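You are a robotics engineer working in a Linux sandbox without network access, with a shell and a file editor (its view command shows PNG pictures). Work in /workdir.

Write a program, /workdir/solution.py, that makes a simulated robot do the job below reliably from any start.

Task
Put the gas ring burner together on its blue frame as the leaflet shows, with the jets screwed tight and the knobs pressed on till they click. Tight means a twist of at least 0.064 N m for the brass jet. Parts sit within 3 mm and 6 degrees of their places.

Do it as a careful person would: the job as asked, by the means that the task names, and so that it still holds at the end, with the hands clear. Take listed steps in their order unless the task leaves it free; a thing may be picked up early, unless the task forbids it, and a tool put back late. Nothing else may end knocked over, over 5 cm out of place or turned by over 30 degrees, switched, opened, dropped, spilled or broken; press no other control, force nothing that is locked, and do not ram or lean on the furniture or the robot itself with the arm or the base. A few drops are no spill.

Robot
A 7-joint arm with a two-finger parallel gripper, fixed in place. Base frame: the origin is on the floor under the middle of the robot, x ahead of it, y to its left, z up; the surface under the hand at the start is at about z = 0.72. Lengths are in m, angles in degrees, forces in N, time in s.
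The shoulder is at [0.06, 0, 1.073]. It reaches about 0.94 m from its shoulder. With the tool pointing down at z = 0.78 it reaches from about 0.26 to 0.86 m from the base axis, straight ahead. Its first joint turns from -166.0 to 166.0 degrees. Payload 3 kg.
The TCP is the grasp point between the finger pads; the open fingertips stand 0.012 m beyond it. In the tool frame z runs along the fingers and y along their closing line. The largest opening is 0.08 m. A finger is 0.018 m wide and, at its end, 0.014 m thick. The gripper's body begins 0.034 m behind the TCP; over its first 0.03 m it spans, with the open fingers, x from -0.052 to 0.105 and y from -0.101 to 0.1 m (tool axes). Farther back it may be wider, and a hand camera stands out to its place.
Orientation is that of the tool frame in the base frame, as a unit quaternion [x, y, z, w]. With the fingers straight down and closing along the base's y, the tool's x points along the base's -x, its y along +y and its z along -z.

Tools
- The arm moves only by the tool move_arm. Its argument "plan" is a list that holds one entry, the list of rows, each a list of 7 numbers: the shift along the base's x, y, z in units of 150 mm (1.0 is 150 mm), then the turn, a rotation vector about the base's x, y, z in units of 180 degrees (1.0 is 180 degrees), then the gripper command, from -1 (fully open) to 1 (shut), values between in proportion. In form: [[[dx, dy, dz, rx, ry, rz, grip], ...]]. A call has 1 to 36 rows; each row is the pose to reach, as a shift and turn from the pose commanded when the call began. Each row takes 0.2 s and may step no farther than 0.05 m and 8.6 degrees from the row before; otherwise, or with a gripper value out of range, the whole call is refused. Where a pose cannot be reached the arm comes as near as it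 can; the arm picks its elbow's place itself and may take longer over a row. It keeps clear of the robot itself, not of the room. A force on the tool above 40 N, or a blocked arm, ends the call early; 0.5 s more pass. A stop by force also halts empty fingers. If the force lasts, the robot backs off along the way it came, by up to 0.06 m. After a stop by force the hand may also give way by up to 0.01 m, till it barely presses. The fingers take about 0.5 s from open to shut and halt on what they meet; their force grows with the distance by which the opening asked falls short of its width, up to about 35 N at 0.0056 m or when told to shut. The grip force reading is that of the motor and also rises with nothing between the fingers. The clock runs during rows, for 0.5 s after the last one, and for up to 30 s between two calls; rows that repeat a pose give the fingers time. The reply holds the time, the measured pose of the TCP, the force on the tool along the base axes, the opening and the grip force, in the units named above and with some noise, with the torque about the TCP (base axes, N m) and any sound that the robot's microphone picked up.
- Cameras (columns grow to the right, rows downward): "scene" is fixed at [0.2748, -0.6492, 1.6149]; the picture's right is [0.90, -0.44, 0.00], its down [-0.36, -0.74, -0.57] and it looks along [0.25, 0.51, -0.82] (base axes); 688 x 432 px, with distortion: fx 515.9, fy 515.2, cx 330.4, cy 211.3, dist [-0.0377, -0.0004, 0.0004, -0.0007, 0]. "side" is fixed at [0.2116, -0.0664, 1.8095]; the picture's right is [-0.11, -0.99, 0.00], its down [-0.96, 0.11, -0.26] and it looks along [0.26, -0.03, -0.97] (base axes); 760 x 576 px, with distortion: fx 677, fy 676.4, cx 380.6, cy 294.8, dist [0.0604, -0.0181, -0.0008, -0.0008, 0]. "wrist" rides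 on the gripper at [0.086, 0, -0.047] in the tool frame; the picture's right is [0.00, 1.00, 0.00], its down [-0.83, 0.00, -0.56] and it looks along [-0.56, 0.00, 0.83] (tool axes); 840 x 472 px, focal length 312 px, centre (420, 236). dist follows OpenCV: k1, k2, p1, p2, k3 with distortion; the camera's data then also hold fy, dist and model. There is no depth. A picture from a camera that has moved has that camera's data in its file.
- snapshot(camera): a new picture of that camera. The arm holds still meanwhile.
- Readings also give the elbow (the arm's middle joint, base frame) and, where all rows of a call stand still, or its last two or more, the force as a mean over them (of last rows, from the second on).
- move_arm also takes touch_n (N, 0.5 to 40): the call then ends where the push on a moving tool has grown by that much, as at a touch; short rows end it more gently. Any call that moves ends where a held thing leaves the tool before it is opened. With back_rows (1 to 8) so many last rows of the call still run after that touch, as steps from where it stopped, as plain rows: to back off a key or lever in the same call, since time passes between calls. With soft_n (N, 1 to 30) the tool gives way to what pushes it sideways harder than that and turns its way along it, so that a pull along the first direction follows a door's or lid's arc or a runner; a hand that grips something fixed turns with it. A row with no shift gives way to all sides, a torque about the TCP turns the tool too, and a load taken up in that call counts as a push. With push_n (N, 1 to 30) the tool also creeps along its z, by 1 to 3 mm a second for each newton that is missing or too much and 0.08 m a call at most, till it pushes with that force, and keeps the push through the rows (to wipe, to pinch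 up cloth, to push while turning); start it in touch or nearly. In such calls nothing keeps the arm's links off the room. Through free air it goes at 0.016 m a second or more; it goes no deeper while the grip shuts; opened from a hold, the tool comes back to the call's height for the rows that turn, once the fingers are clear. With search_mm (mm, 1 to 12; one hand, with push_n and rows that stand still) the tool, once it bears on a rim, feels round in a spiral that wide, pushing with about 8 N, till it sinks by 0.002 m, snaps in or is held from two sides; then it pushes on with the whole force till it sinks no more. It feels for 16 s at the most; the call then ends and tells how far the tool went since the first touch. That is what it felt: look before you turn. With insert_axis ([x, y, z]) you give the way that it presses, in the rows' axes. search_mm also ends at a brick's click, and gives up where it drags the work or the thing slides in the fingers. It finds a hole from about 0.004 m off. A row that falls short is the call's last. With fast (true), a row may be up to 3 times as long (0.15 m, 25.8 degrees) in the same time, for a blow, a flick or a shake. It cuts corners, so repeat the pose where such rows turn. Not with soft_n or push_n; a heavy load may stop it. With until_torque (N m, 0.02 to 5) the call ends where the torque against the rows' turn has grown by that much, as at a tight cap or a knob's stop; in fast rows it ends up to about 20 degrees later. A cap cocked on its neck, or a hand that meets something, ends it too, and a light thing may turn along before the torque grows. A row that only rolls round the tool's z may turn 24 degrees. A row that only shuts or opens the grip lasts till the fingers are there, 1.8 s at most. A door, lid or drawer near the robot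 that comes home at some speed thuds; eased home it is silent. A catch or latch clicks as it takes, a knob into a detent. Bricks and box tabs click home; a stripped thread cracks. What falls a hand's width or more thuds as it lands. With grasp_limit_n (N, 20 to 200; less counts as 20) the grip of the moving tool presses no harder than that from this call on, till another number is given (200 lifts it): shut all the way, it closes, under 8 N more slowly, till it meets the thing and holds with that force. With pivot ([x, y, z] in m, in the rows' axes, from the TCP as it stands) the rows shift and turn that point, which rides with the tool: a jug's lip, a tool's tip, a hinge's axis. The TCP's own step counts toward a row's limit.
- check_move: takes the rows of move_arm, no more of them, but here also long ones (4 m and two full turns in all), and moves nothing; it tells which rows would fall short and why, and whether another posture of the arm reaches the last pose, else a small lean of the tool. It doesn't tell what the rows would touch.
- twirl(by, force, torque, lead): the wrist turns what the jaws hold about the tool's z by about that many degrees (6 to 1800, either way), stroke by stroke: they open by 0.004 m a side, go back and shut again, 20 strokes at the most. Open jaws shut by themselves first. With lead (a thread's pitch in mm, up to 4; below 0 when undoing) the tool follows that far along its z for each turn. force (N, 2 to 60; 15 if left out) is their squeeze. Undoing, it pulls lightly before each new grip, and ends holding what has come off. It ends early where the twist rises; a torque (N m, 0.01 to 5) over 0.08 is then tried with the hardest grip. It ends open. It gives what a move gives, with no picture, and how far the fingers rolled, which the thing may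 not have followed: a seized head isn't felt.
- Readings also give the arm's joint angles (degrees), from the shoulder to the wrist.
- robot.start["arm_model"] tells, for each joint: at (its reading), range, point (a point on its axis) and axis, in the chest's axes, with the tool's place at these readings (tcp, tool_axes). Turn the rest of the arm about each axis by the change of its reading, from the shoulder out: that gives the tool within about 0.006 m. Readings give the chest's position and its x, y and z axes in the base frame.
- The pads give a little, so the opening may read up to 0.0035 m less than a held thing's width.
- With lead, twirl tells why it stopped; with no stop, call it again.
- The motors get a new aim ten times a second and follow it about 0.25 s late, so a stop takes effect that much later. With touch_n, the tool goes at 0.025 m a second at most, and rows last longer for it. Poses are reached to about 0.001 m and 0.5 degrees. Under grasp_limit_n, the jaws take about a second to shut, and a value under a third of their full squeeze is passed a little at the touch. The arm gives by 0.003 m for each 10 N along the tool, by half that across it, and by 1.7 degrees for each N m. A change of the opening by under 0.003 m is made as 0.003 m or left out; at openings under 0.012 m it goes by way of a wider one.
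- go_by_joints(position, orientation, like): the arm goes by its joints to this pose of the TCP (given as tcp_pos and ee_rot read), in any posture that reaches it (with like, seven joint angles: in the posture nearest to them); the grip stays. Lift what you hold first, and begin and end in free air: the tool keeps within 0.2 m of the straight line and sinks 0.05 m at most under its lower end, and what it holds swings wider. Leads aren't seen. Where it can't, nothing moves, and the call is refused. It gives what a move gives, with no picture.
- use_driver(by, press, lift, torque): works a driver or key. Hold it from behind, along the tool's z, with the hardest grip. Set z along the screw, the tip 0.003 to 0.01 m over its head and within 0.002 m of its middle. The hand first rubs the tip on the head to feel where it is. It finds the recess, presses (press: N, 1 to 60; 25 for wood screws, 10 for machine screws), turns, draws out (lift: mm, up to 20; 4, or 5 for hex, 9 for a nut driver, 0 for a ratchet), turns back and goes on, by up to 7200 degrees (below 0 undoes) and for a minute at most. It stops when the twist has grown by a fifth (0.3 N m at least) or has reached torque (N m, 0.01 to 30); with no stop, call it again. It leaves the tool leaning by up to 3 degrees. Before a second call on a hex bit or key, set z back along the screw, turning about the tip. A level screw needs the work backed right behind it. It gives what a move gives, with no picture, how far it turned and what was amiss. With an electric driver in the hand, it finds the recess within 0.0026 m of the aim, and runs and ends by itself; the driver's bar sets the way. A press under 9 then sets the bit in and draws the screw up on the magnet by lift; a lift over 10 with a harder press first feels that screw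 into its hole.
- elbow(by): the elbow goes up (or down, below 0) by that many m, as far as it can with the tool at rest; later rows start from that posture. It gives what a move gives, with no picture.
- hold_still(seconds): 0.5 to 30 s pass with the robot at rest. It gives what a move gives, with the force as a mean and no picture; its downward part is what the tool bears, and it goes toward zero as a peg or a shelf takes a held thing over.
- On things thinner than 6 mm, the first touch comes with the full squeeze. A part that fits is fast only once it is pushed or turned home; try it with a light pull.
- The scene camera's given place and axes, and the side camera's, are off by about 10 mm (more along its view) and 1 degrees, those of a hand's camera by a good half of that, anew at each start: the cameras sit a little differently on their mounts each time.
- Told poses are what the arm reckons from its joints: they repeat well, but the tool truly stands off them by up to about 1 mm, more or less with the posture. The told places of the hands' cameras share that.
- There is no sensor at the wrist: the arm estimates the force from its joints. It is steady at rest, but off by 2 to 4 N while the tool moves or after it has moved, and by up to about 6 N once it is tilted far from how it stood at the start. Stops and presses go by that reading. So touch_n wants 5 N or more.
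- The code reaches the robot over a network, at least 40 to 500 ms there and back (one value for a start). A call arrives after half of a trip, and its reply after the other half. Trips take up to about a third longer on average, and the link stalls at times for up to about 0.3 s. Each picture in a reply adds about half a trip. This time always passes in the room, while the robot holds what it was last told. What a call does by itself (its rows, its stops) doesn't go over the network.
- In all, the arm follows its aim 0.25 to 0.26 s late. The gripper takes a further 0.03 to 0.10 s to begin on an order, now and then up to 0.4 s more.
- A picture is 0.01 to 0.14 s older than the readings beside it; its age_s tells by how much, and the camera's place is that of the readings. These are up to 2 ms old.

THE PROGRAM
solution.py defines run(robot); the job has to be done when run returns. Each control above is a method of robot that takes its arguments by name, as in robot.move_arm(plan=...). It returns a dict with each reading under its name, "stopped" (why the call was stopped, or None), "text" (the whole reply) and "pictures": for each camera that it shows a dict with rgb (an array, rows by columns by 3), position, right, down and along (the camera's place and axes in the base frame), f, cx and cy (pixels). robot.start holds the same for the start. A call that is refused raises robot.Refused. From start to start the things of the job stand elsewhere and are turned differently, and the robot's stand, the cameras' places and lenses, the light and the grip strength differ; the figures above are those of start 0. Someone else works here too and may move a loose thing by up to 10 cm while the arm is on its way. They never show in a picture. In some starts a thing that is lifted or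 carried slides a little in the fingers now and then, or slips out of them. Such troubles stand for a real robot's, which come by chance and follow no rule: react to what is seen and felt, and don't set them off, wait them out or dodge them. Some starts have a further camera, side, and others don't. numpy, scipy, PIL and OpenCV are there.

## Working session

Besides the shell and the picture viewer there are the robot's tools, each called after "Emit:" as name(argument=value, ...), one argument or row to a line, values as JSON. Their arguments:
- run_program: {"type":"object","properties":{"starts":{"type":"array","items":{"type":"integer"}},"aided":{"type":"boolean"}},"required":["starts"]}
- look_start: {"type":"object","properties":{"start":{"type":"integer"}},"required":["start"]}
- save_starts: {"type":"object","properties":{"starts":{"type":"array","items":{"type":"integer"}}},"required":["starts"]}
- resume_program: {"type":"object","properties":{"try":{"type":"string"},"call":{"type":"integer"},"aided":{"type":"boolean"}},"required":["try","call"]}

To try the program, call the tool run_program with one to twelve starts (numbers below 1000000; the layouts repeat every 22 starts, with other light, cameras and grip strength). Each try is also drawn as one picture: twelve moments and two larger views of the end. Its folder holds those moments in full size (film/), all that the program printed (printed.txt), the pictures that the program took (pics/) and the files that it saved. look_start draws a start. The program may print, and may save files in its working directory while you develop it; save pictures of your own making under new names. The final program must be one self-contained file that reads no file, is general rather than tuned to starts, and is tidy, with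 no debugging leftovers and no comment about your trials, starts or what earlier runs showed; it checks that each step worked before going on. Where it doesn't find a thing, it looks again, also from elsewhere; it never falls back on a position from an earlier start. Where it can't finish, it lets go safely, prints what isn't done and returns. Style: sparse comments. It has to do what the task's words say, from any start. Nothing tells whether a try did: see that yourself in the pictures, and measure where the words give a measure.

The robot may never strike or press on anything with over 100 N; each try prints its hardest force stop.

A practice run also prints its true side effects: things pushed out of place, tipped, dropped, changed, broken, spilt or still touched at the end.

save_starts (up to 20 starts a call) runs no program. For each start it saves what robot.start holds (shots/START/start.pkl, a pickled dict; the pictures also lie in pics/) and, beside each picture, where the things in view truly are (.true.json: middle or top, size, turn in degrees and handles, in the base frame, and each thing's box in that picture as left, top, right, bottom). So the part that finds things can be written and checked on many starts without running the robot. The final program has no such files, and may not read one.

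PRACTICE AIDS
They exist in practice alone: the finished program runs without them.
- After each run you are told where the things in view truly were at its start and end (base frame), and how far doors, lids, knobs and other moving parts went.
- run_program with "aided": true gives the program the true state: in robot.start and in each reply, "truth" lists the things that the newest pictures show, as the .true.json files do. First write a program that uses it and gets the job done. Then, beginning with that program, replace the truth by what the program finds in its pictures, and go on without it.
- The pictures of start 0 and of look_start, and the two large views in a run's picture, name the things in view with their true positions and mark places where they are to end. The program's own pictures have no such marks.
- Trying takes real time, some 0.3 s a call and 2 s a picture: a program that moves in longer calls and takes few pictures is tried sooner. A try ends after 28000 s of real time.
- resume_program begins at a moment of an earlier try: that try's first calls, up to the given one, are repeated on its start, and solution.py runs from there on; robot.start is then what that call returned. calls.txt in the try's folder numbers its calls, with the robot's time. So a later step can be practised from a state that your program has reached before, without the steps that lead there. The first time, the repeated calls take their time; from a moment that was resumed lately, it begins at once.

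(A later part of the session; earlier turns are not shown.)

```bash
cd /workdir && cat src/c_fit.py src/d_shapes.py
```

```text
# ---------------------------------------------------------------- pictures and outline fitting

class View:
    """A picture with the place of its camera; `hand` and `opening` are given for the wrist camera."""

    def __init__(self, pic, hand=None, opening=None):
        rgb = pic["rgb"].astype(np.float32) / 255
        small = rgb[::4, ::4].reshape(-1, 3)
        spread = np.ptp(small, axis=1) / (small.max(axis=1) + 0.02)
        grey = small[(spread < 0.3) & (small.max(axis=1) < 0.92) & (small.min(axis=1) > 0.08)]
        if len(grey) > 50:
            cast = np.median(grey / grey.mean(axis=1, keepdims=True), axis=0)
            rgb /= cast
        self.rgb = cv2.GaussianBlur(rgb, (0, 0), 0.7)
        self.size = np.array(rgb.shape[1::-1])
        self.focal = np.array([pic["f"], pic.get("fy", pic["f"])])
        self.centre = np.array([pic["cx"], pic["cy"]]) - 0.5
        self.dist = np.array(pic.get("dist", np.zeros(5)), float)
        u, _, vt = np.linalg.svd(np.c_[pic["right"], pic["down"], pic["along"]])
        self.told = Pose(pic["position"], u @ vt)
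        self.cam = self.told
        self.hand, self.opening = hand, opening
        self._channels = {}

    def channel(self, name):
        if name not in self._channels:
            r, g, b = cv2.split(self.rgb)
            light = (r + g + b) / 3
            self._channels[name] = {"light": light, "dark": -light, "warm": r - b, "cool": b - r, "red": r - g}[name]
        return self._channels[name]

    def project(self, pts, cam=None):
        cam = cam or self.cam
        q = (pts - cam.p) @ cam.R
        xy = q[..., :2] / np.maximum(q[..., 2:], 1e-3)
        if self.dist.any():
            k1, k2, p1, p2, k3 = self.dist[:5]
            x, y = xy[..., 0], xy[..., 1]
            r2 = np.minimum(x * x + y * y, 1.5)
            k = 1 + r2 * (k1 + r2 * (k2 + r2 * k3))
            xy = np.stack([x * k + 2 * p1 * x * y + p2 * (r2 + 2 * x * x),
                           y * k + p1 * (r2 + 2 * y * y) + 2 * p2 * x * y], -1)
        return xy * self.focal + self.centre

    def inside(self, uv, margin=2):
        return np.all((uv > margin) & (uv < self.size - 1 - margin), axis=-1)

    def sample(self, image, uv):
        uv = uv.astype(np.float32)
        return cv2.remap(image, uv[..., 0], uv[..., 1], cv2.INTER_LINEAR, borderMode=cv2.BORDER_REPLICATE)


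class Outline:
    """The border of the union (or the overlap) of convex solids; `channel` is higher within it."""

    def __init__(self, solids, channel, overlap=False, weight=1.0, hidden_by=()):
        self.solids, self.channel = list(solids), channel
        self.overlap, self.weight, self.hidden_by = overlap, weight, list(hidden_by)

    def moved(self, pose):
        return Outline([pose(s) for s in self.solids], self.channel, self.overlap, self.weight,
                       [pose(s) for s in self.hidden_by])


def hull(uv):
    """Corner numbers, corners and outward edge normals of the convex hull of picture points."""
    order = cv2.convexHull(uv.astype(np.float32), returnPoints=False).ravel()
    corners = uv[order]
    edge = np.roll(corners, -1, axis=0) - corners
    normals = np.c_[edge[:, 1], -edge[:, 0]] / (np.linalg.norm(edge, axis=1, keepdims=True) + 1e-9)
    if np.sum((corners - corners.mean(axis=0)) * normals) < 0:
        normals = -normals
    return order, corners, normals


def outside_by(shape, uv):
    _, corners, normals = shape
    return (uv @ normals.T - np.sum(corners * normals, axis=1)).max(axis=1)


def border(view, cam, outline, covers, spacing=2.0):
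    """Visible border points: the two corners each lies between, its share of the way, its normal."""
    shapes = [hull(view.project(s, cam)) for s in outline.solids]
    covers = covers + [hull(view.project(s, cam)) for s in outline.hidden_by]
    found, offset = [], 0
    for k, (order, corners, normals) in enumerate(shapes):
        lengths = np.linalg.norm(np.roll(corners, -1, axis=0) - corners, axis=1)
        ends = np.cumsum(lengths)
        along = np.linspace(0, ends[-1], int(np.clip(ends[-1] / spacing, 8, 240)), endpoint=False) + 0.3
        e = np.minimum(np.searchsorted(ends, along), len(order) - 1)
        t = 1 - (ends[e] - along) / (lengths[e] + 1e-9)
        nxt = (e + 1) % len(order)
        uv = corners[e] + t[:, None] * (corners[nxt] - corners[e])
        keep = view.inside(uv, 4)
        for j, other in enumerate(shapes):
            if j != k:
                d = outside_by(other, uv)
                keep &= d < -0.5 if outline.overlap else d > 0.5
        for cover in covers:
            keep &= outside_by(cover, uv) > 3
        found.append(np.c_[order[e] + offset, order[nxt] + offset, t, normals[e]][keep])
        offset += len(outline.solids[k])
    found = np.vstack(found)
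    return found[:, 0].astype(int), found[:, 1].astype(int), found[:, 2:3], found[:, 3:]


def find_edges(view, channel, uv, normals, reach):
    """Where the channel falls most steeply along each normal, and by how much."""
    steps = np.arange(-reach - 1.5, reach + 1.6, 0.5)
    profile = view.sample(view.channel(channel), uv[:, None] + normals[:, None] * steps[:, None])
    fall = profile[:, :-4] - profile[:, 4:]
    steps = steps[2:-2]
    peak = (fall[:, 1:-1] >= fall[:, :-2]) & (fall[:, 1:-1] >= fall[:, 2:])
    best = np.argmax(fall[:, 1:-1] * peak * np.exp(-0.5 * (steps[1:-1] / (0.8 * reach)) ** 2), axis=1) + 1
    rows = np.arange(len(uv))
    a, b, c = fall[rows, best - 1], fall[rows, best], fall[rows, best + 1]
    shift = np.clip(0.5 * (a - c) / np.minimum(a - 2 * b + c, -1e-6), -0.5, 0.5)
    level = view.sample(view.channel("light"), uv[:, None])[:, 0]
    return steps[best] + 0.5 * shift, np.maximum(b, 0) * peak[rows, best - 1] / (level + 0.08)


class Fit:
    """Moves the numbers x until the outlines of scene(x) lie on edges in the pictures.

    scene(x) lists (view, camera pose, outlines, covering solids); `spread` tells how far each number may be off.
    """

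    def __init__(self, scene, x, spread, reaches=(8, 5, 3, 2, 2)):
        self.scene = scene
        self.prior, self.spread = np.array(x, float), np.array(spread, float)
        self.x = self.prior.copy()
        self.cov = np.diag(self.spread ** 2)
        self.share, self.count, self.error = 0.0, 0, np.inf
        for reach in reaches:
            if not self.step(reach):
                self.share = 0.0
                break

    def points(self, x):
        scene, out = self.scene(x), []
        for v, o, i, j, t in self.marks:
            view, cam, outlines, _ = scene[v]
            corners = np.vstack(outlines[o].solids)
            a, b = view.project(corners[i], cam), view.project(corners[j], cam)
            out.append(a + t * (b - a))
        return out

    def step(self, reach):
        scene = self.scene(self.x)
        self.marks, normals = [], []
        for v, (view, cam, outlines, covers) in enumerate(scene):
            shapes = [hull(view.project(s, cam)) for s in covers]
            for o, outline in enumerate(outlines):
                i, j, t, n = border(view, cam, outline, shapes)
                if len(i):
                    self.marks.append((v, o, i, j, t))
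                    normals.append(n)
        if sum(map(len, normals)) < 12:
            return False
        uvs, gaps, strengths, weights = self.points(self.x), [], [], []
        for (v, o, *_), uv, n in zip(self.marks, uvs, normals):
            view, outline = scene[v][0], scene[v][2][o]
            gap, strength = find_edges(view, outline.channel, uv, n, reach)
            gaps.append(gap)
            strengths.append(strength)
            weights.append(outline.weight * np.clip((strength - 0.02) / 0.12, 0, 1))
        uv, n, gap, weight = np.vstack(uvs), np.vstack(normals), np.concatenate(gaps), np.concatenate(weights)
        J = np.stack([np.sum((np.vstack(self.points(self.x + d)) - uv) * n, axis=1) / 1e-3 if d.any() else 0 * gap
                      for d in np.diag(self.spread * 1e-3)], 1)
        off = (self.x - self.prior) / np.maximum(self.spread, 1e-12)
        dx, scale = np.zeros(len(self.x)), max(0.5, reach / 4)
        for k in range(6):
            w = weight / (1 + ((gap - J @ dx) / (scale * (3 if k == 0 else 1))) ** 2) / (6 * scale ** 2)
            H = J.T @ (J * w[:, None]) + np.eye(len(dx))
            dx = np.linalg.solve(H, J.T @ (w * gap) - off)
        self.x = self.x + dx * self.spread
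        self.cov = np.linalg.inv(H) * np.outer(self.spread, self.spread)
        self.rest = gap - J @ dx
        self.good = (np.abs(self.rest) < 1.2) & (np.concatenate(strengths) > 0.05)
        self.share, self.count = float(self.good.mean()), int(self.good.sum())
        self.error = float(np.sqrt(np.mean(self.rest[self.good] ** 2))) if self.count else np.inf
        return True


# ---------------------------------------------------------------- shapes, in mm

class Solid:
    """A box to keep clear of; `radius` swells it sideways and `bore` is the radius of an upright hole."""

    def __init__(self, xs, ys, zs, radius=0, bore=0, pose=Pose()):
        spans = np.array([xs, ys, zs], float) * MM
        self.pose, self.half = pose * Pose(spans.mean(axis=1)), np.ptp(spans, axis=1) / 2
        self.radius, self.bore = radius * MM, bore * MM
        self.reach = norm(self.half) + self.radius

    def distance(self, pts):
        q = (pts - self.pose.p) @ self.pose.R
        d = np.abs(q) - self.half
        side = np.hypot(*np.maximum(d[:, :2], 0).T) + np.minimum(d[:, :2].max(axis=1), 0) - self.radius
        if self.bore:
            side = np.maximum(side, self.bore - np.hypot(q[:, 0], q[:, 1]))
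        return np.hypot(np.maximum(side, 0), np.maximum(d[:, 2], 0)) + np.minimum(np.maximum(side, d[:, 2]), 0)


def drum(radius, zs, at=(0, 0), bore=0):
    return Solid([at[0]] * 2, [at[1]] * 2, zs, radius, bore)


def skin(xs, ys, zs, spacing):
    """Points on the faces of a box."""
    pts = block(*[np.linspace(a, b, int(abs(b - a) / spacing) + 2) for a, b in (xs, ys, zs)])
    return pts[np.any(np.isclose(pts, pts.min(axis=0)) | np.isclose(pts, pts.max(axis=0)), axis=1)]


def slab(corners, half):
    return np.array([[x, y, z] for x, z in corners for y in (-half, half)]) * MM


CAMERA = Pose([0.0857, 0, -0.0479], Rotation.from_matrix([[0, -0.827, -0.5622], [1, 0, 0], [0, -0.5622, 0.827]]).as_matrix())
PALM = np.vstack([skin((-22, 22), (-102, 102), (-34, -50), 11), skin((-32, 32), (-104, 104), (-58, -110), 16),
                  skin((30, 70), (-20, 20), (-55, -90), 14), skin((-52, -30), (-30, 30), (-44, -100), 14),
                  CAMERA(skin((-20, 20), (-15, 15), (-22, 0), 10)), block([105], [-20, 0, 20], [-58, -70])])
FINGER = np.vstack([skin((-9, 9), (0, 14), (-6, 12), 6), skin((-9.5, 9.5), (3, 19), (-18, -12), 7),
                    skin((-10.5, 10.5), (3, 26), (-32, -25), 8)])


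def finger_points(opening):
    one = FINGER + [0, opening / 2, 0]
    return np.vstack([one, one * [1, -1, 1]])


def finger_covers(opening):
    h = opening / MM / 2
    return [cover for s in (-1, 1) for cover in (block([-9, 9.5], [s * h, s * (h + 15)], [-8, 12]),
                                                 block([-12, 12], [s * (h + 5), s * (h + 28)], [-45, -8]))]


def pad_outline(opening):
    h = opening / MM / 2
    side = slab([(8.83, 9.14), (9.09, -6.33)], h + 9.35)
    rear = slab([(-7.65, -6.33), (9.09, -6.33)], h + 7.96)
    seams = [block([-14, 14], [1 - h, h - 1], [-10, 16]), block([8.8], [-60, 60], [-5.4, -5.6])]
    return Outline([side, rear], "dark", hidden_by=seams)


class Kind:
    """What a thing looks like and what room it takes. Its origin is the middle of its foot."""

    def __init__(self, name, outlines, solids, hulls=None):
        self.name, self.outlines, self.solids = name, outlines, solids
        self.hulls = outlines[0].solids if hulls is None else hulls
        self.points = np.vstack(self.hulls)
        self.height = self.points[:, 2].max()
        self.radius = np.hypot(*self.points[:, :2].T).max()


def hoop(inner, outer, zs, n=16):
    """A ring as convex pieces."""
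    piece = np.vstack([block([inner, outer], [0], zs) @ rz(a).T for a in (0, 180 / n, 360 / n)])
    return [piece @ rz(360 * k / n).T for k in range(n)]


STUDS = [(0, 0), (0, -63), (0, 63)]
STEMS = [(-129, -36), (-129, 36)]
SOCKETS = [Pose(R=rz(a)) * Pose([0.1, 0, 0]) for a in (45, -45, 135, -135)]
BOSSES = [lathe((16.8, 0), (16.8, 9), at=(0, y)) for y in (-63, 63)]

JET = Kind("jet", [Outline([lathe((7.8, 0), (7.8, 10), n=6), lathe((6.4, 10), (5.7, 13.1), (2.6, 16.8), n=16)], "warm")],
           [drum(8, (0, 17))])
SLEEVE = Kind("air sleeve", [Outline([lathe((12.4, 35.7))], "light"), Outline([lathe((9.2, 35.7))], "dark")],
              [drum(12.5, (0, 36))], [lathe((12.5, 0), (12.5, 36))])
RING = Kind("outer ring", [Outline([lathe((80.1, 9), (80.1, 24), n=64)] + BOSSES, "dark"),
                           Outline([lathe((46, 9), n=64), lathe((46, 24), n=64)], "light", overlap=True, hidden_by=BOSSES)],
            [drum(80, (0, 24), bore=46)], hoop(46, 80, (9, 24)) + BOSSES)
HEAD = Kind("inner head", [Outline([lathe((28.1, 14.2), (28.1, 24)), lathe((16.1, 0), (16.1, 14.2))], "dark")],
            [drum(28, (0, 24))])
SMALL_CROWN = Kind("small crown", [Outline([lathe((23.8, 0), (23.8, 15.2), (21.7, 16.5))], "warm")], [drum(24, (0, 17))])
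LARGE_CROWN = Kind("large crown", [Outline([lathe((76.2, 0), (76.2, 13.3), (73, 17), n=64)], "warm"),
                                   Outline([lathe((51.2, 0), n=64), lathe((51.2, 13.3), n=64), lathe((54, 17), n=64)],
                                           "cool", overlap=True)],
                   [drum(76, (0, 17), bore=51)], hoop(51, 76, (0, 17)))
SUPPORT = Kind("pan support", [Outline([slab([(-10, 0), (10, 0), (-10, 80), (10, 76), (6, 80)], 3.85),
                                        slab([(-46, 80), (-46, 74.5), (-10, 64.7), (-10, 80)], 3.85)], "dark")],
               [Solid((-10, 10), (-4, 4), (0, 80)), Solid((-46, -10), (-4, 4), (65, 80))])
KNOB = Kind("knob", [Outline([lathe((15.4, 0), (15.4, 21.5))], "red")], [drum(16, (0, 22))])

SOCKET_WALLS = [socket(block([-15.4, 15.4], [-9.4, 9.4], [2, 43])) for socket in SOCKETS]
FRAME = Kind("frame",
             [Outline([lathe((101.7, 18), (101.7, 20.5), n=64), block([-149.3, -109], [-59.3, 59.3], [3, 27.6]),
                       block([-110, -80], [-44.8, 44.8], [18, 20])] + SOCKET_WALLS, "cool", weight=0.1)]
             + [Outline([lathe((8.8, 22.8), (8.8, 26.3), at=at), lathe((2.6, 26.3), (2.6, 35.4), at=at, n=16)], "warm")
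                for at in STUDS]
             + [Outline([lathe((9.1, 33.1), (9.1, 34.2), at=at), lathe((3.37, 34.2), (3.37, 45.4), at=at, n=16)], "warm")
                for at in STEMS]
             + [Outline([socket(block([-10.33, 10.33], [-4.3, 4.3], [41.8]))], "dark") for socket in SOCKETS],
             [drum(102, (0, 22)), Solid((-150, -100), (-60, 60), (0, 32)), Solid((-136, -122), (-92, -60), (0, 24))]
             + [drum(3.5, (0, 46), at) for at in STEMS] + [drum(3, (0, 36), at) for at in STUDS]
             + [Solid((-15.5, 15.5), (-9.5, 9.5), (0, 43), pose=socket) for socket in SOCKETS])

SLOTS = [Pose([0, y * MM, 0.008]) for y in (65.5, 21.8, -21.8, -65.5)]
RACK = Kind("rack", [Outline([block([-54.5, 23.8], [-84, 84], [0, 7.7])]
                             + [slot(block([-15.3, 15.3], [-9.5, 9.5], [0, 17.5])) for slot in SLOTS], "warm")],
            [Solid((-55, 24), (-85, 85), (0, 8))] + [Solid((-16, 16), (-10, 10), (0, 19), pose=slot) for slot in SLOTS])
LEAFLET = Kind("leaflet", [Outline([slab([(0, 5), (185, 242.5)], 210.5)], "light")],
               [Solid((0, 200), (-213, 213), (0, 305), pose=Pose([-0.004, 0, 0], ry(38)))])

# The bench that the frame is fixed to, in the frame's axes: where the job's parts may lie, and what is to be left alone.
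WORKTOP = (-410, 380), (-400, 608)
FIXTURES = [Solid((-900, 900), (606, 900), (-100, 1200)), Solid((378, 900), (-1500, 900), (-100, 1200)),
            Solid((-900, 60), (560, 610), (170, 215)), Solid((-900, 60), (590, 610), (170, 1200)),
            Solid((39, 87), (-560, -389), (0, 28)), Solid((48, 78), (-560, -402), (0, 105)),
            drum(13, (0, 13), (-100, -415)), drum(13, (0, 13), (-29, -415)), drum(44, (0, 28), (-63, -498)),
            Solid((-130, 400), (-1500, -548), (0, 60)), Solid((150, 400), (-1500, -540), (0, 250))]
```

```bash
cd /workdir && cat src/e_bench.py src/f_eyes.py
```

```text
# ---------------------------------------------------------------- what stands where, and ways round it

class Thing:
    def __init__(self, kind, pose):
        self.kind, self.pose = kind, pose
        self.seat = None

    def hulls(self):
        return [self.pose(h) for h in self.kind.hulls]

    @property
    def middle(self):
        return self.pose([0, 0, self.kind.height / 2])


class Grasp:
    """The tool's pose in a part's axes, the part's width there and the opening to come with."""

    def __init__(self, hand, width, gap, cost):
        self.hand, self.width, self.gap, self.cost = hand, width * MM, gap * MM, cost


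class Bench:
    def __init__(self, arm):
        self.arm, self.chain = arm, arm.chain
        self.frame = None
        self.things = []
        self.held = self.in_hand = None
        self.floor = 0.0

    @property
    def top(self):
        return self.frame.pose.p[2]

    def all(self, kind):
        return [t for t in self.things if t.kind is kind]

    def distance(self, pts, skip=()):
        """How far each point is from the nearest thing other than the worktop."""
        middle = pts.mean(axis=0)
        reach = np.linalg.norm(pts - middle, axis=1).max() + 0.03
        groups = [(t.pose, t.kind.solids) for t in self.things if t is not self.held and t not in skip]
        nearest = np.full(len(pts), 0.03)
        for pose, solids in groups + [(self.frame.pose, FIXTURES)]:
            back = pose.inv()
            near = [s for s in solids if norm(back(middle) - s.pose.p) < reach + s.reach]
            if near:
                own = back(pts)
                for solid in near:
                    nearest = np.minimum(nearest, solid.distance(own))
        return nearest

    def room(self, hand, opening, skip=(), load=False):
        """The hand's least clearance; the palm, and a carried part, count as 3 mm larger."""
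        fingers = hand(finger_points(opening))
        bulk = hand(np.vstack([PALM, self.in_hand(self.held.kind.points)]) if load else PALM)
        d = self.distance(np.vstack([fingers, bulk]), skip)
        return min(d[:len(fingers)].min(), d[len(fingers):].min() - 3 * MM, bulk[:, 2].min() - self.top - 3 * MM)

    def posture(self, hand, near=None):
        """Joint angles for a pose, if the arm reaches it with its links clear."""
        q = self.chain.solve(hand, near)
        if q is None or self.frame is None:
            return q
        middles, radii = self.chain.balls(q)
        own = self.frame.pose.inv()(middles)
        gaps = [s.distance(own) for s in FIXTURES] + [own[:, 2]]
        gaps += [t.kind.solids[0].distance(t.pose.inv()(middles)) for t in self.all(LEAFLET)]
        return q if np.all(np.min(gaps, axis=0) > radii) else None

    def access(self, hand, opening, skip=(), rise=0.09):
        """The least clearance on the way straight down to a pose; below zero if there is no way."""
        least = 1.0
        for h in np.linspace(0, rise, 4):
            least = min(least, self.room(hand.raised(h), opening, skip))
            if least < 1 * MM:
                return -1.0
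        q = self.posture(hand)
        if q is None or self.posture(hand.raised(rise), q) is None:
            return -1.0
        return least

    def route(self, goal, opening=None):
        """Up, across and down to `goal`, as low as is safe."""
        start, q = self.arm.pose, self.arm.joints
        end = self.posture(goal)
        if end is None:
            return None
        spin = (end[0] - q[0] - q[2] * np.cos(np.radians(q[1]))) - (end[6] - q[6])
        direct = heading((goal.R @ start.R.T)[:, 0] - np.cross(UP, (goal.R @ start.R.T)[:, 1]))
        spin += wrap(direct - spin)
        openings = {self.arm.opening} if opening is None else {self.arm.opening, opening}

        def room(pose):
            return min(self.room(pose, o, load=bool(self.held)) for o in openings)

        for level in (0.04, 0.07, 0.10, 0.13, 0.16, 0.20, 0.25, 0.31, 0.38):
            a, b = (pose.raised(max(0.0, self.top + level - pose.p[2])) for pose in (start, goal))
            across = swing(a, b, self.chain.shoulder, spin)
            wanted = min(0.015, room(a) - MM, room(b) - MM)
            if wanted < 0.008 and norm(a.p - b.p) + abs(spin) * MM > 0.03:
                continue
            fine = swing(a, b, self.chain.shoulder, spin, 0.015, 6.0)
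            if all(room(p) >= wanted for p in fine) \
                    and all(self.posture(p) is not None or not 0 < k < len(across) - 1 for k, p in enumerate(across)):
                up = between(start, a) if a.p[2] > start.p[2] else []
                return up + across + (between(b, goal) if b.p[2] > goal.p[2] else [])
        return None


# ---------------------------------------------------------------- measuring with the wrist camera

def nudge(x):
    return Pose(x[:3], rot(x[3:6]))


def stand(x, top):
    return Pose([x[0], x[1], top], rz(x[2]))


class Eyes:
    def __init__(self, arm, bench):
        self.arm, self.bench = arm, bench
        self.mount = CAMERA

    def look(self):
        return self.wrist_view(self.arm.robot.snapshot(camera="wrist"))

    def wrist_view(self, reply):
        view = View(reply["pictures"]["wrist"], opening=self.arm.opening)
        view.hand = Pose(self.arm.pose.p, view.told.R @ CAMERA.R.T)
        view.cam = view.hand * self.mount
        return view

    def find_pads(self, view):
        """A first estimate of the camera's seat, from the dark pads on the light fingers."""
        h = view.opening / MM / 2
        dark = np.vstack([block([9], [h + 2, h + 5, h + 8], [-4, 0, 4, 8]), block([-6, 0, 6], [h + 3, h + 6.5], [-6.3])])
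        light = np.vstack([block([9.2], [h + 10.5, h + 12.5], [-4, 0, 4]), block([-6, 0, 6], [h + 9.5], [-8.5])])
        steps = np.arange(-24, 25, 1.5)
        shifts = block(steps, steps[6:-6], steps)
        level = np.log(view.channel("light") + 0.03)
        dark, light = (view.sample(level, view.project(np.vstack([p, p * [1, -1, 1]]) - shifts[:, None], CAMERA))
                       for p in (dark, light))
        shift = shifts[np.argmax(light.mean(axis=1) - dark.mean(axis=1) - dark.std(axis=1))]
        fit = Fit(lambda x: [(view, CAMERA * nudge(x), [pad_outline(view.opening)], [])],
                  [*CAMERA.R.T @ shift, 0, 0, 0], [0.01] * 3 + [0.7] * 3, (5, 3, 2, 2))
        if fit.share > 0.6:
            self.mount = CAMERA * nudge(fit.x)
        return fit.share > 0.6

    def covers(self, view, thing=None):
        """Solids that may hide some of a thing: the fingers, what they hold and what stands before it."""
        bench, out = self.bench, []
        if view.hand is not None:
            out += [view.hand(c) for c in finger_covers(view.opening)]
            if bench.held and bench.held is not thing:
                out += [(view.hand * bench.in_hand)(h) for h in bench.held.kind.hulls]
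        if thing is None or thing is bench.held:
            return out
        eye = view.cam.p
        for other in bench.things:
            if other in (thing, bench.held) or other.kind in (FRAME, RACK, LEAFLET):
                continue
            for solid in other.hulls():
                ahead = ((solid - eye) @ view.cam.R[:, 2]).min() > 0.02
                before = norm((solid.mean(axis=0) - eye)[:2]) < norm((thing.middle - eye)[:2])
                above = solid[:, 2].min() > thing.middle[2] - 2 * MM
                if ahead and (before or above or thing.kind in (FRAME, RACK, LEAFLET)) \
                        and norm(other.middle - thing.middle) < 0.12 + thing.kind.radius:
                    out.append(solid)
        return out

    def calibrate(self, views, pad_views):
        """Fits the camera's seat on the hand and the frame's place together."""
        frame, mount = self.bench.frame, self.mount
        covers = [self.covers(v, frame) for v in views]

        def scene(x):
            seat, pose = mount * nudge(x), stand(x[6:], x[9])
            outlines = [o.moved(pose) for o in FRAME.outlines]
            return [(v, v.hand * seat, outlines, c) for v, c in zip(views, covers)] + \
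                   [(v, seat, [pad_outline(v.opening)], []) for v in pad_views]

        fit = Fit(scene, [0] * 6 + [*frame.pose.p[:2], frame.pose.yaw, self.bench.top],
                  [0.003] * 3 + [1] * 3 + [0.005, 0.005, 2, 0.001], (8, 6, 4, 3, 2, 2))
        if fit.share > 0.6:
            self.mount, frame.pose = mount * nudge(fit.x), stand(fit.x[6:], fit.x[9])
        return fit

    def measure(self, thing, views, guess=None, spread=(4, 4, 0, 0, 0, 10), reaches=(10, 6, 4, 2, 2),
                outlines=None):
        """Fits a thing's pose; `spread` is the doubt in mm and degrees, along and about the base's axes."""
        guess, outlines = guess or thing.pose, outlines or thing.kind.outlines
        middle = guess([0, 0, thing.kind.height / 2])
        covers = [self.covers(v, thing) for v in views]

        def place(x):
            return Pose(middle) * nudge(x) * Pose(-middle) * guess

        def scene(x):
            moved = [o.moved(place(x)) for o in outlines]
            return [(v, v.cam, moved, c) for v, c in zip(views, covers)]

        fit = Fit(scene, np.zeros(6), np.multiply(spread, [MM] * 3 + [1] * 3), reaches)
        fit.pose = place(fit.x)
        return fit

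    def measure_held(self, view, outlines=None, start=np.zeros(6), spread=(3, 0.2, 3, 1, 5, 1)):
        """Fits how the held part sits between the pads."""
        bench = self.bench
        outlines, covers = outlines or bench.held.kind.outlines, finger_covers(view.opening)
        guess = nudge(start) * bench.in_hand

        def scene(x):
            return [(view, self.mount, [o.moved(nudge(x) * guess) for o in outlines], covers)]

        fit = Fit(scene, np.zeros(6), np.multiply(spread, [MM] * 3 + [1] * 3), (14, 9, 6, 4, 2, 2))
        fit.pose = nudge(fit.x) * guess
        return fit
```

```bash
cd /workdir && cat src/f2_maps.py src/g_grasps.py src/h_survey.py
```

```text
# ---------------------------------------------------------------- searching the worktop

def ramp(x, low, high):
    return np.clip((x - low) / (high - low), 0, 1)


def tint(view, name):
    """How much each pixel looks like a material, from 0 to 1."""
    r, g, b = cv2.split(view.rgb + 0.02)
    if name == "blue":
        return ramp((b - r) / (b + r), 0.08, 0.18)
    if name == "red":
        return ramp((r - g) / (r + g), 0.22, 0.32)
    if name == "brass":
        return ramp((r - b) / (r + b), 0.12, 0.28) * ramp((r - g) / (r + g), 0.32, 0.24)
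    level = np.log(view.channel("light") + 0.02)
    if name == "level":
        return level
    if name == "busy":
        return ramp(np.abs(level - cv2.GaussianBlur(level, (0, 0), 3)), 0.02, 0.1)
    small = cv2.resize(level, None, fx=0.125, fy=0.125, interpolation=cv2.INTER_AREA)
    ground = cv2.resize(median_filter(small, 23), level.shape[::-1])
    return ramp(ground - level, 0.3, 0.6) * ramp(np.abs(r - b) / (r + b), 0.25, 0.15)


def blot(view, solids):
    """A picture that is 1 where the solids are seen."""
    mask = np.zeros(view.size[::-1], np.uint8)
    for solid in solids:
        solid = solid[(solid - view.cam.p) @ view.cam.R[:, 2] > 0.01]
        if len(solid) > 2:
            cv2.fillConvexPoly(mask, cv2.convexHull(np.clip(view.project(solid), -9999, 9999).round().astype(np.int32)), 1)
    return mask


class Chart:
    """A level grid on which pictures from several places are laid over each other."""

    def __init__(self, pose, xs, ys, cell):
        self.cell = cell
        x, y = np.meshgrid(np.arange(*xs, cell), np.arange(*ys, cell), indexing="ij")
        self.points = pose(np.stack([x, y, 0 * x], -1) * MM)

    def lay(self, views, name, height, hidden):
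        """A material's mean over the views, and how many of them see each cell."""
        points, total, count = self.points + height * MM * UP, 0, 0
        for view, mask in zip(views, hidden):
            uv = view.project(points)
            seen = view.inside(uv) & ((points - view.cam.p) @ view.cam.R[:, 2] > 0.02) & (view.sample(mask, uv) == 0)
            total, count = total + view.sample(tint(view, name), uv) * seen, count + seen
        return (total / np.maximum(count, 1)).astype(np.float32), count

    def mean(self, layer, inside, size):
        """The layer's mean over the seen cells of the patch where inside(x, y) holds, round each cell."""
        values, count = layer
        n = int(size / self.cell) + 1
        x, y = np.meshgrid(*[np.arange(-n, n + 1) * self.cell] * 2, indexing="ij")
        patch = inside(x, y).astype(np.float32)
        total, seen = (cv2.filter2D(a, -1, patch / patch.sum(), borderType=cv2.BORDER_CONSTANT)
                       for a in (values, (count > 0).astype(np.float32)))
        return total / np.maximum(seen, 0.05), seen

    def contrast(self, layer, inner, outer, rim):
        """By how much a disc or ring stands out from the band round it."""
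        def band(x, y):
            r = np.hypot(x, y)
            return ((r > outer + 2) & (r < outer + 2 + rim)) | ((r < inner - 2) & (r > inner - 2 - rim))

        within, seen = self.mean(layer, lambda x, y: (np.hypot(x, y) >= inner) & (np.hypot(x, y) <= outer), outer)
        return (within - self.mean(layer, band, outer + rim + 2)[0]) * (seen > 0.5)

    def peaks(self, score, floor, apart, most):
        score, found = score.copy(), []
        while len(found) < most and score.max() > floor:
            at = self.points[np.unravel_index(score.argmax(), score.shape)]
            found.append((at, float(score.max())))
            score[np.linalg.norm(self.points - at, axis=-1) < apart * MM] = floor
        return found


def finger_blots(views):
    return [blot(v, [v.hand(c) for c in finger_covers(v.opening)] if v.hand else []) for v in views]


def spot_frame(views):
    """The middle of the largest blue disc on the worktop, or None."""
    chart = Chart(Pose([0, 0, TABLE]), (-200, 1100), (-1000, 1000), 5)
    scores = [chart.contrast(chart.lay([v], "blue", 22, [m]), 0, 100, 30) for v, m in zip(views, finger_blots(views))]
    found = chart.peaks(np.max(scores, axis=0), 0.35, 100, 1)
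    return found[0][0] if found else None


# ---------------------------------------------------------------- ways to hold the parts

LYING = np.array([[0, 0, 1], [1, 0, 0], [0, 1, 0]], float)
AROUND = range(0, 360, 15)
LEANS = (0, -10, 10, -20, 20, -30, 30, -40, 42)


def tip_depth(tilt):
    """How far the fingers' lowest corner lies under the TCP, in mm."""
    return 12 * np.cos(np.radians(tilt)) + 9 * abs(np.sin(np.radians(tilt)))


def pinch(point, yaw, tilt, tips, x=0.0):
    """The tool with the fingertips `tips` mm high and `point` (mm) at `x` across the pads."""
    R = tool(yaw, tilt)
    rise = tips + tip_depth(tilt) - point[2]
    z = -(rise + R[2, 0] * x) / R[2, 2]
    return Pose((np.array(point) - R @ [x, 0, z]) * MM, R)


def standing_grasps(kind):
    """Grasps on a part that stands as it is to be mounted, in its own axes."""
    if kind in (RING, LARGE_CROWN):
        middle, width, z, tips = (63, 34, 16, 5) if kind is RING else (63.7, 25, 10, 5)
        return [Grasp(Pose(R=rz(a)) * pinch((0, middle, z), yaw, tilt, tips), width, width + 14, abs(tilt) / 5)
                for a in AROUND for yaw in (0, 180) for tilt in (0, -10, 10)]
    if kind is SUPPORT:
        return [Grasp(pinch((-1, 0, 70), yaw, tilt, 59), 8, 24, abs(tilt) / 10) for yaw in (0, 180) for tilt in LEANS]
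    if kind is JET:
        return [Grasp(pinch((0, 0, 6), yaw, 0, 2), 14, 28, 0) for yaw in range(0, 360, 60)]
    width, z, tips = {SLEEVE: (25, 27, 17), HEAD: (56, 20, 14), SMALL_CROWN: (47.6, 12, 6.5), KNOB: (31, 13, 4)}[kind]
    return [Grasp(pinch((0, 0, z), yaw, tilt, tips), width, width + 14, abs(tilt) / 10) for yaw in AROUND for tilt in LEANS]


# ---------------------------------------------------------------- getting about and finding things

SURVEY = [(-200, -200), (50, -270), (60, 380), (-210, 300)]


class Scout:
    def __init__(self, robot):
        self.arm = Arm(robot)
        self.bench = Bench(self.arm)
        self.eyes = Eyes(self.arm, self.bench)

    def bearing(self, point):
        return heading(point - self.arm.chain.shoulder)

    def travel(self, goal, opening=None):
        arm, bench = self.arm, self.bench
        path = bench.route(goal, opening)
        if path is None:
            raise Trouble("no free way")
        if opening is not None:
            arm.grip = 1 - opening / 0.04
        if not arm.follow(path):
            raise Trouble(f"the arm was stopped: {arm.stopped}")
        upright = arm.chain.solve(arm.pose)
        if upright is not None and norm(arm.chain.forward(upright)[1][3] - arm.reply["elbow"]) > 0.07:
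            arm.take(arm.robot.elbow(by=0.3))
        if norm(arm.pose.p - goal.p) > 3 * MM and not (arm.line(goal) and norm(arm.pose.p - goal.p) < 5 * MM):
            raise Trouble("the arm fell short")

    def view_of(self, target, distance, turn=0, tilt=0, opening=None):
        """A picture of a point from about that far, turned by about `turn` from the arm's own direction."""
        bench = self.bench
        ways = itertools.product((1, 1.2, 1.45, 1.8), (0, -25, 25, -50, 50, -90, 90), (0, -12, 12, -25, 25, -40))
        for far, swerve, lean in sorted(ways, key=lambda w: 100 * (w[0] - 1) + abs(w[1]) / 2 + abs(w[2])):
            R = tool(self.bearing(target) + turn + swerve, tilt + lean)
            hand = Pose(target - R @ (CAMERA.p + far * distance * CAMERA.R[:, 2]), R)
            if hand.p[2] > bench.floor and bench.access(hand, 0.08, rise=0.05) > 0.012 and bench.route(hand, opening):
                self.travel(hand, opening)
                return self.eyes.look()
        raise Trouble("no place to look from")

    def find_frame(self, views):
        arm, eyes = self.arm, self.eyes
        for turn in (0, 0, -40, 40, -80, 80):
            middle = spot_frame(views)
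            if middle is None:
                arm.line(Pose(arm.pose.p, tool(self.bearing(arm.pose.p) + turn, -10)))
                views = [View(arm.robot.snapshot(camera="scene")["pictures"]["scene"]), eyes.look()]
                continue
            yaw = self.bearing(middle)
            goal = Pose(middle - rz(yaw)[:, 0] * 0.12 + 0.27 * UP, tool(yaw, 15))
            arm.follow(swing(arm.pose, goal, arm.chain.shoulder, wrap(yaw + 90 - heading(arm.pose.R[:, 1]))))
            views = [eyes.look()]
            middle = spot_frame(views)
            if middle is not None:
                frame = Thing(FRAME, Pose(middle))
                fits = [eyes.measure(frame, views, Pose(middle, rz(a)), (8, 8, 0, 0, 0, 10), (16, 10, 6, 3), FRAME.outlines[:1])
                        for a in range(0, 360, 15)]
                best = max(fits, key=lambda f: f.share)
                if best.share > 0.7:
                    frame.pose = best.pose
                    return frame, views[0]
        raise Trouble("the blue frame is not to be seen")

    def get_bearings(self):
        """Finds the frame and the camera's true seat; gives pictures of the whole worktop."""
        arm, bench, eyes = self.arm, self.bench, self.eyes
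        first = eyes.wrist_view(arm.robot.start)
        if eyes.find_pads(first):
            first.cam = first.hand * eyes.mount
        fixed = [View(pic) for name, pic in arm.robot.start["pictures"].items() if name != "wrist"]
        bench.frame, overview = self.find_frame(fixed + [first])
        leaflet = Thing(LEAFLET, bench.frame.pose * Pose([0.119, 0, 0]))
        bench.things = [bench.frame, leaflet]
        bench.floor = bench.top + 0.13
        views = [overview] + self.survey()
        middle = bench.frame.pose([-0.04, 0, 0.03])
        views += [self.view_of(middle, 0.22, turn, tilt) for turn, tilt in ((85, 10), (0, -10), (-75, 10))]
        arm.jaws(0.016)
        narrow = eyes.look()
        if eyes.calibrate(views, [first, overview, views[-1], narrow]).share < 0.6:
            raise Trouble("the frame's outline does not fit the pictures")
        for view in views:
            view.cam = view.hand * eyes.mount
        fit = eyes.measure(leaflet, views, spread=(8, 8, 0, 0, 0, 3), reaches=(14, 8, 4, 2))
        if fit.share > 0.5:
            leaflet.pose = fit.pose
        return views

    def survey(self, shift=(0, 0), turn=0):
        frame = self.bench.frame.pose
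        return [self.view_of(frame([*np.add(at, shift) * MM, 0]), 0.34, turn, 15, 0.08) for at in SURVEY]
```

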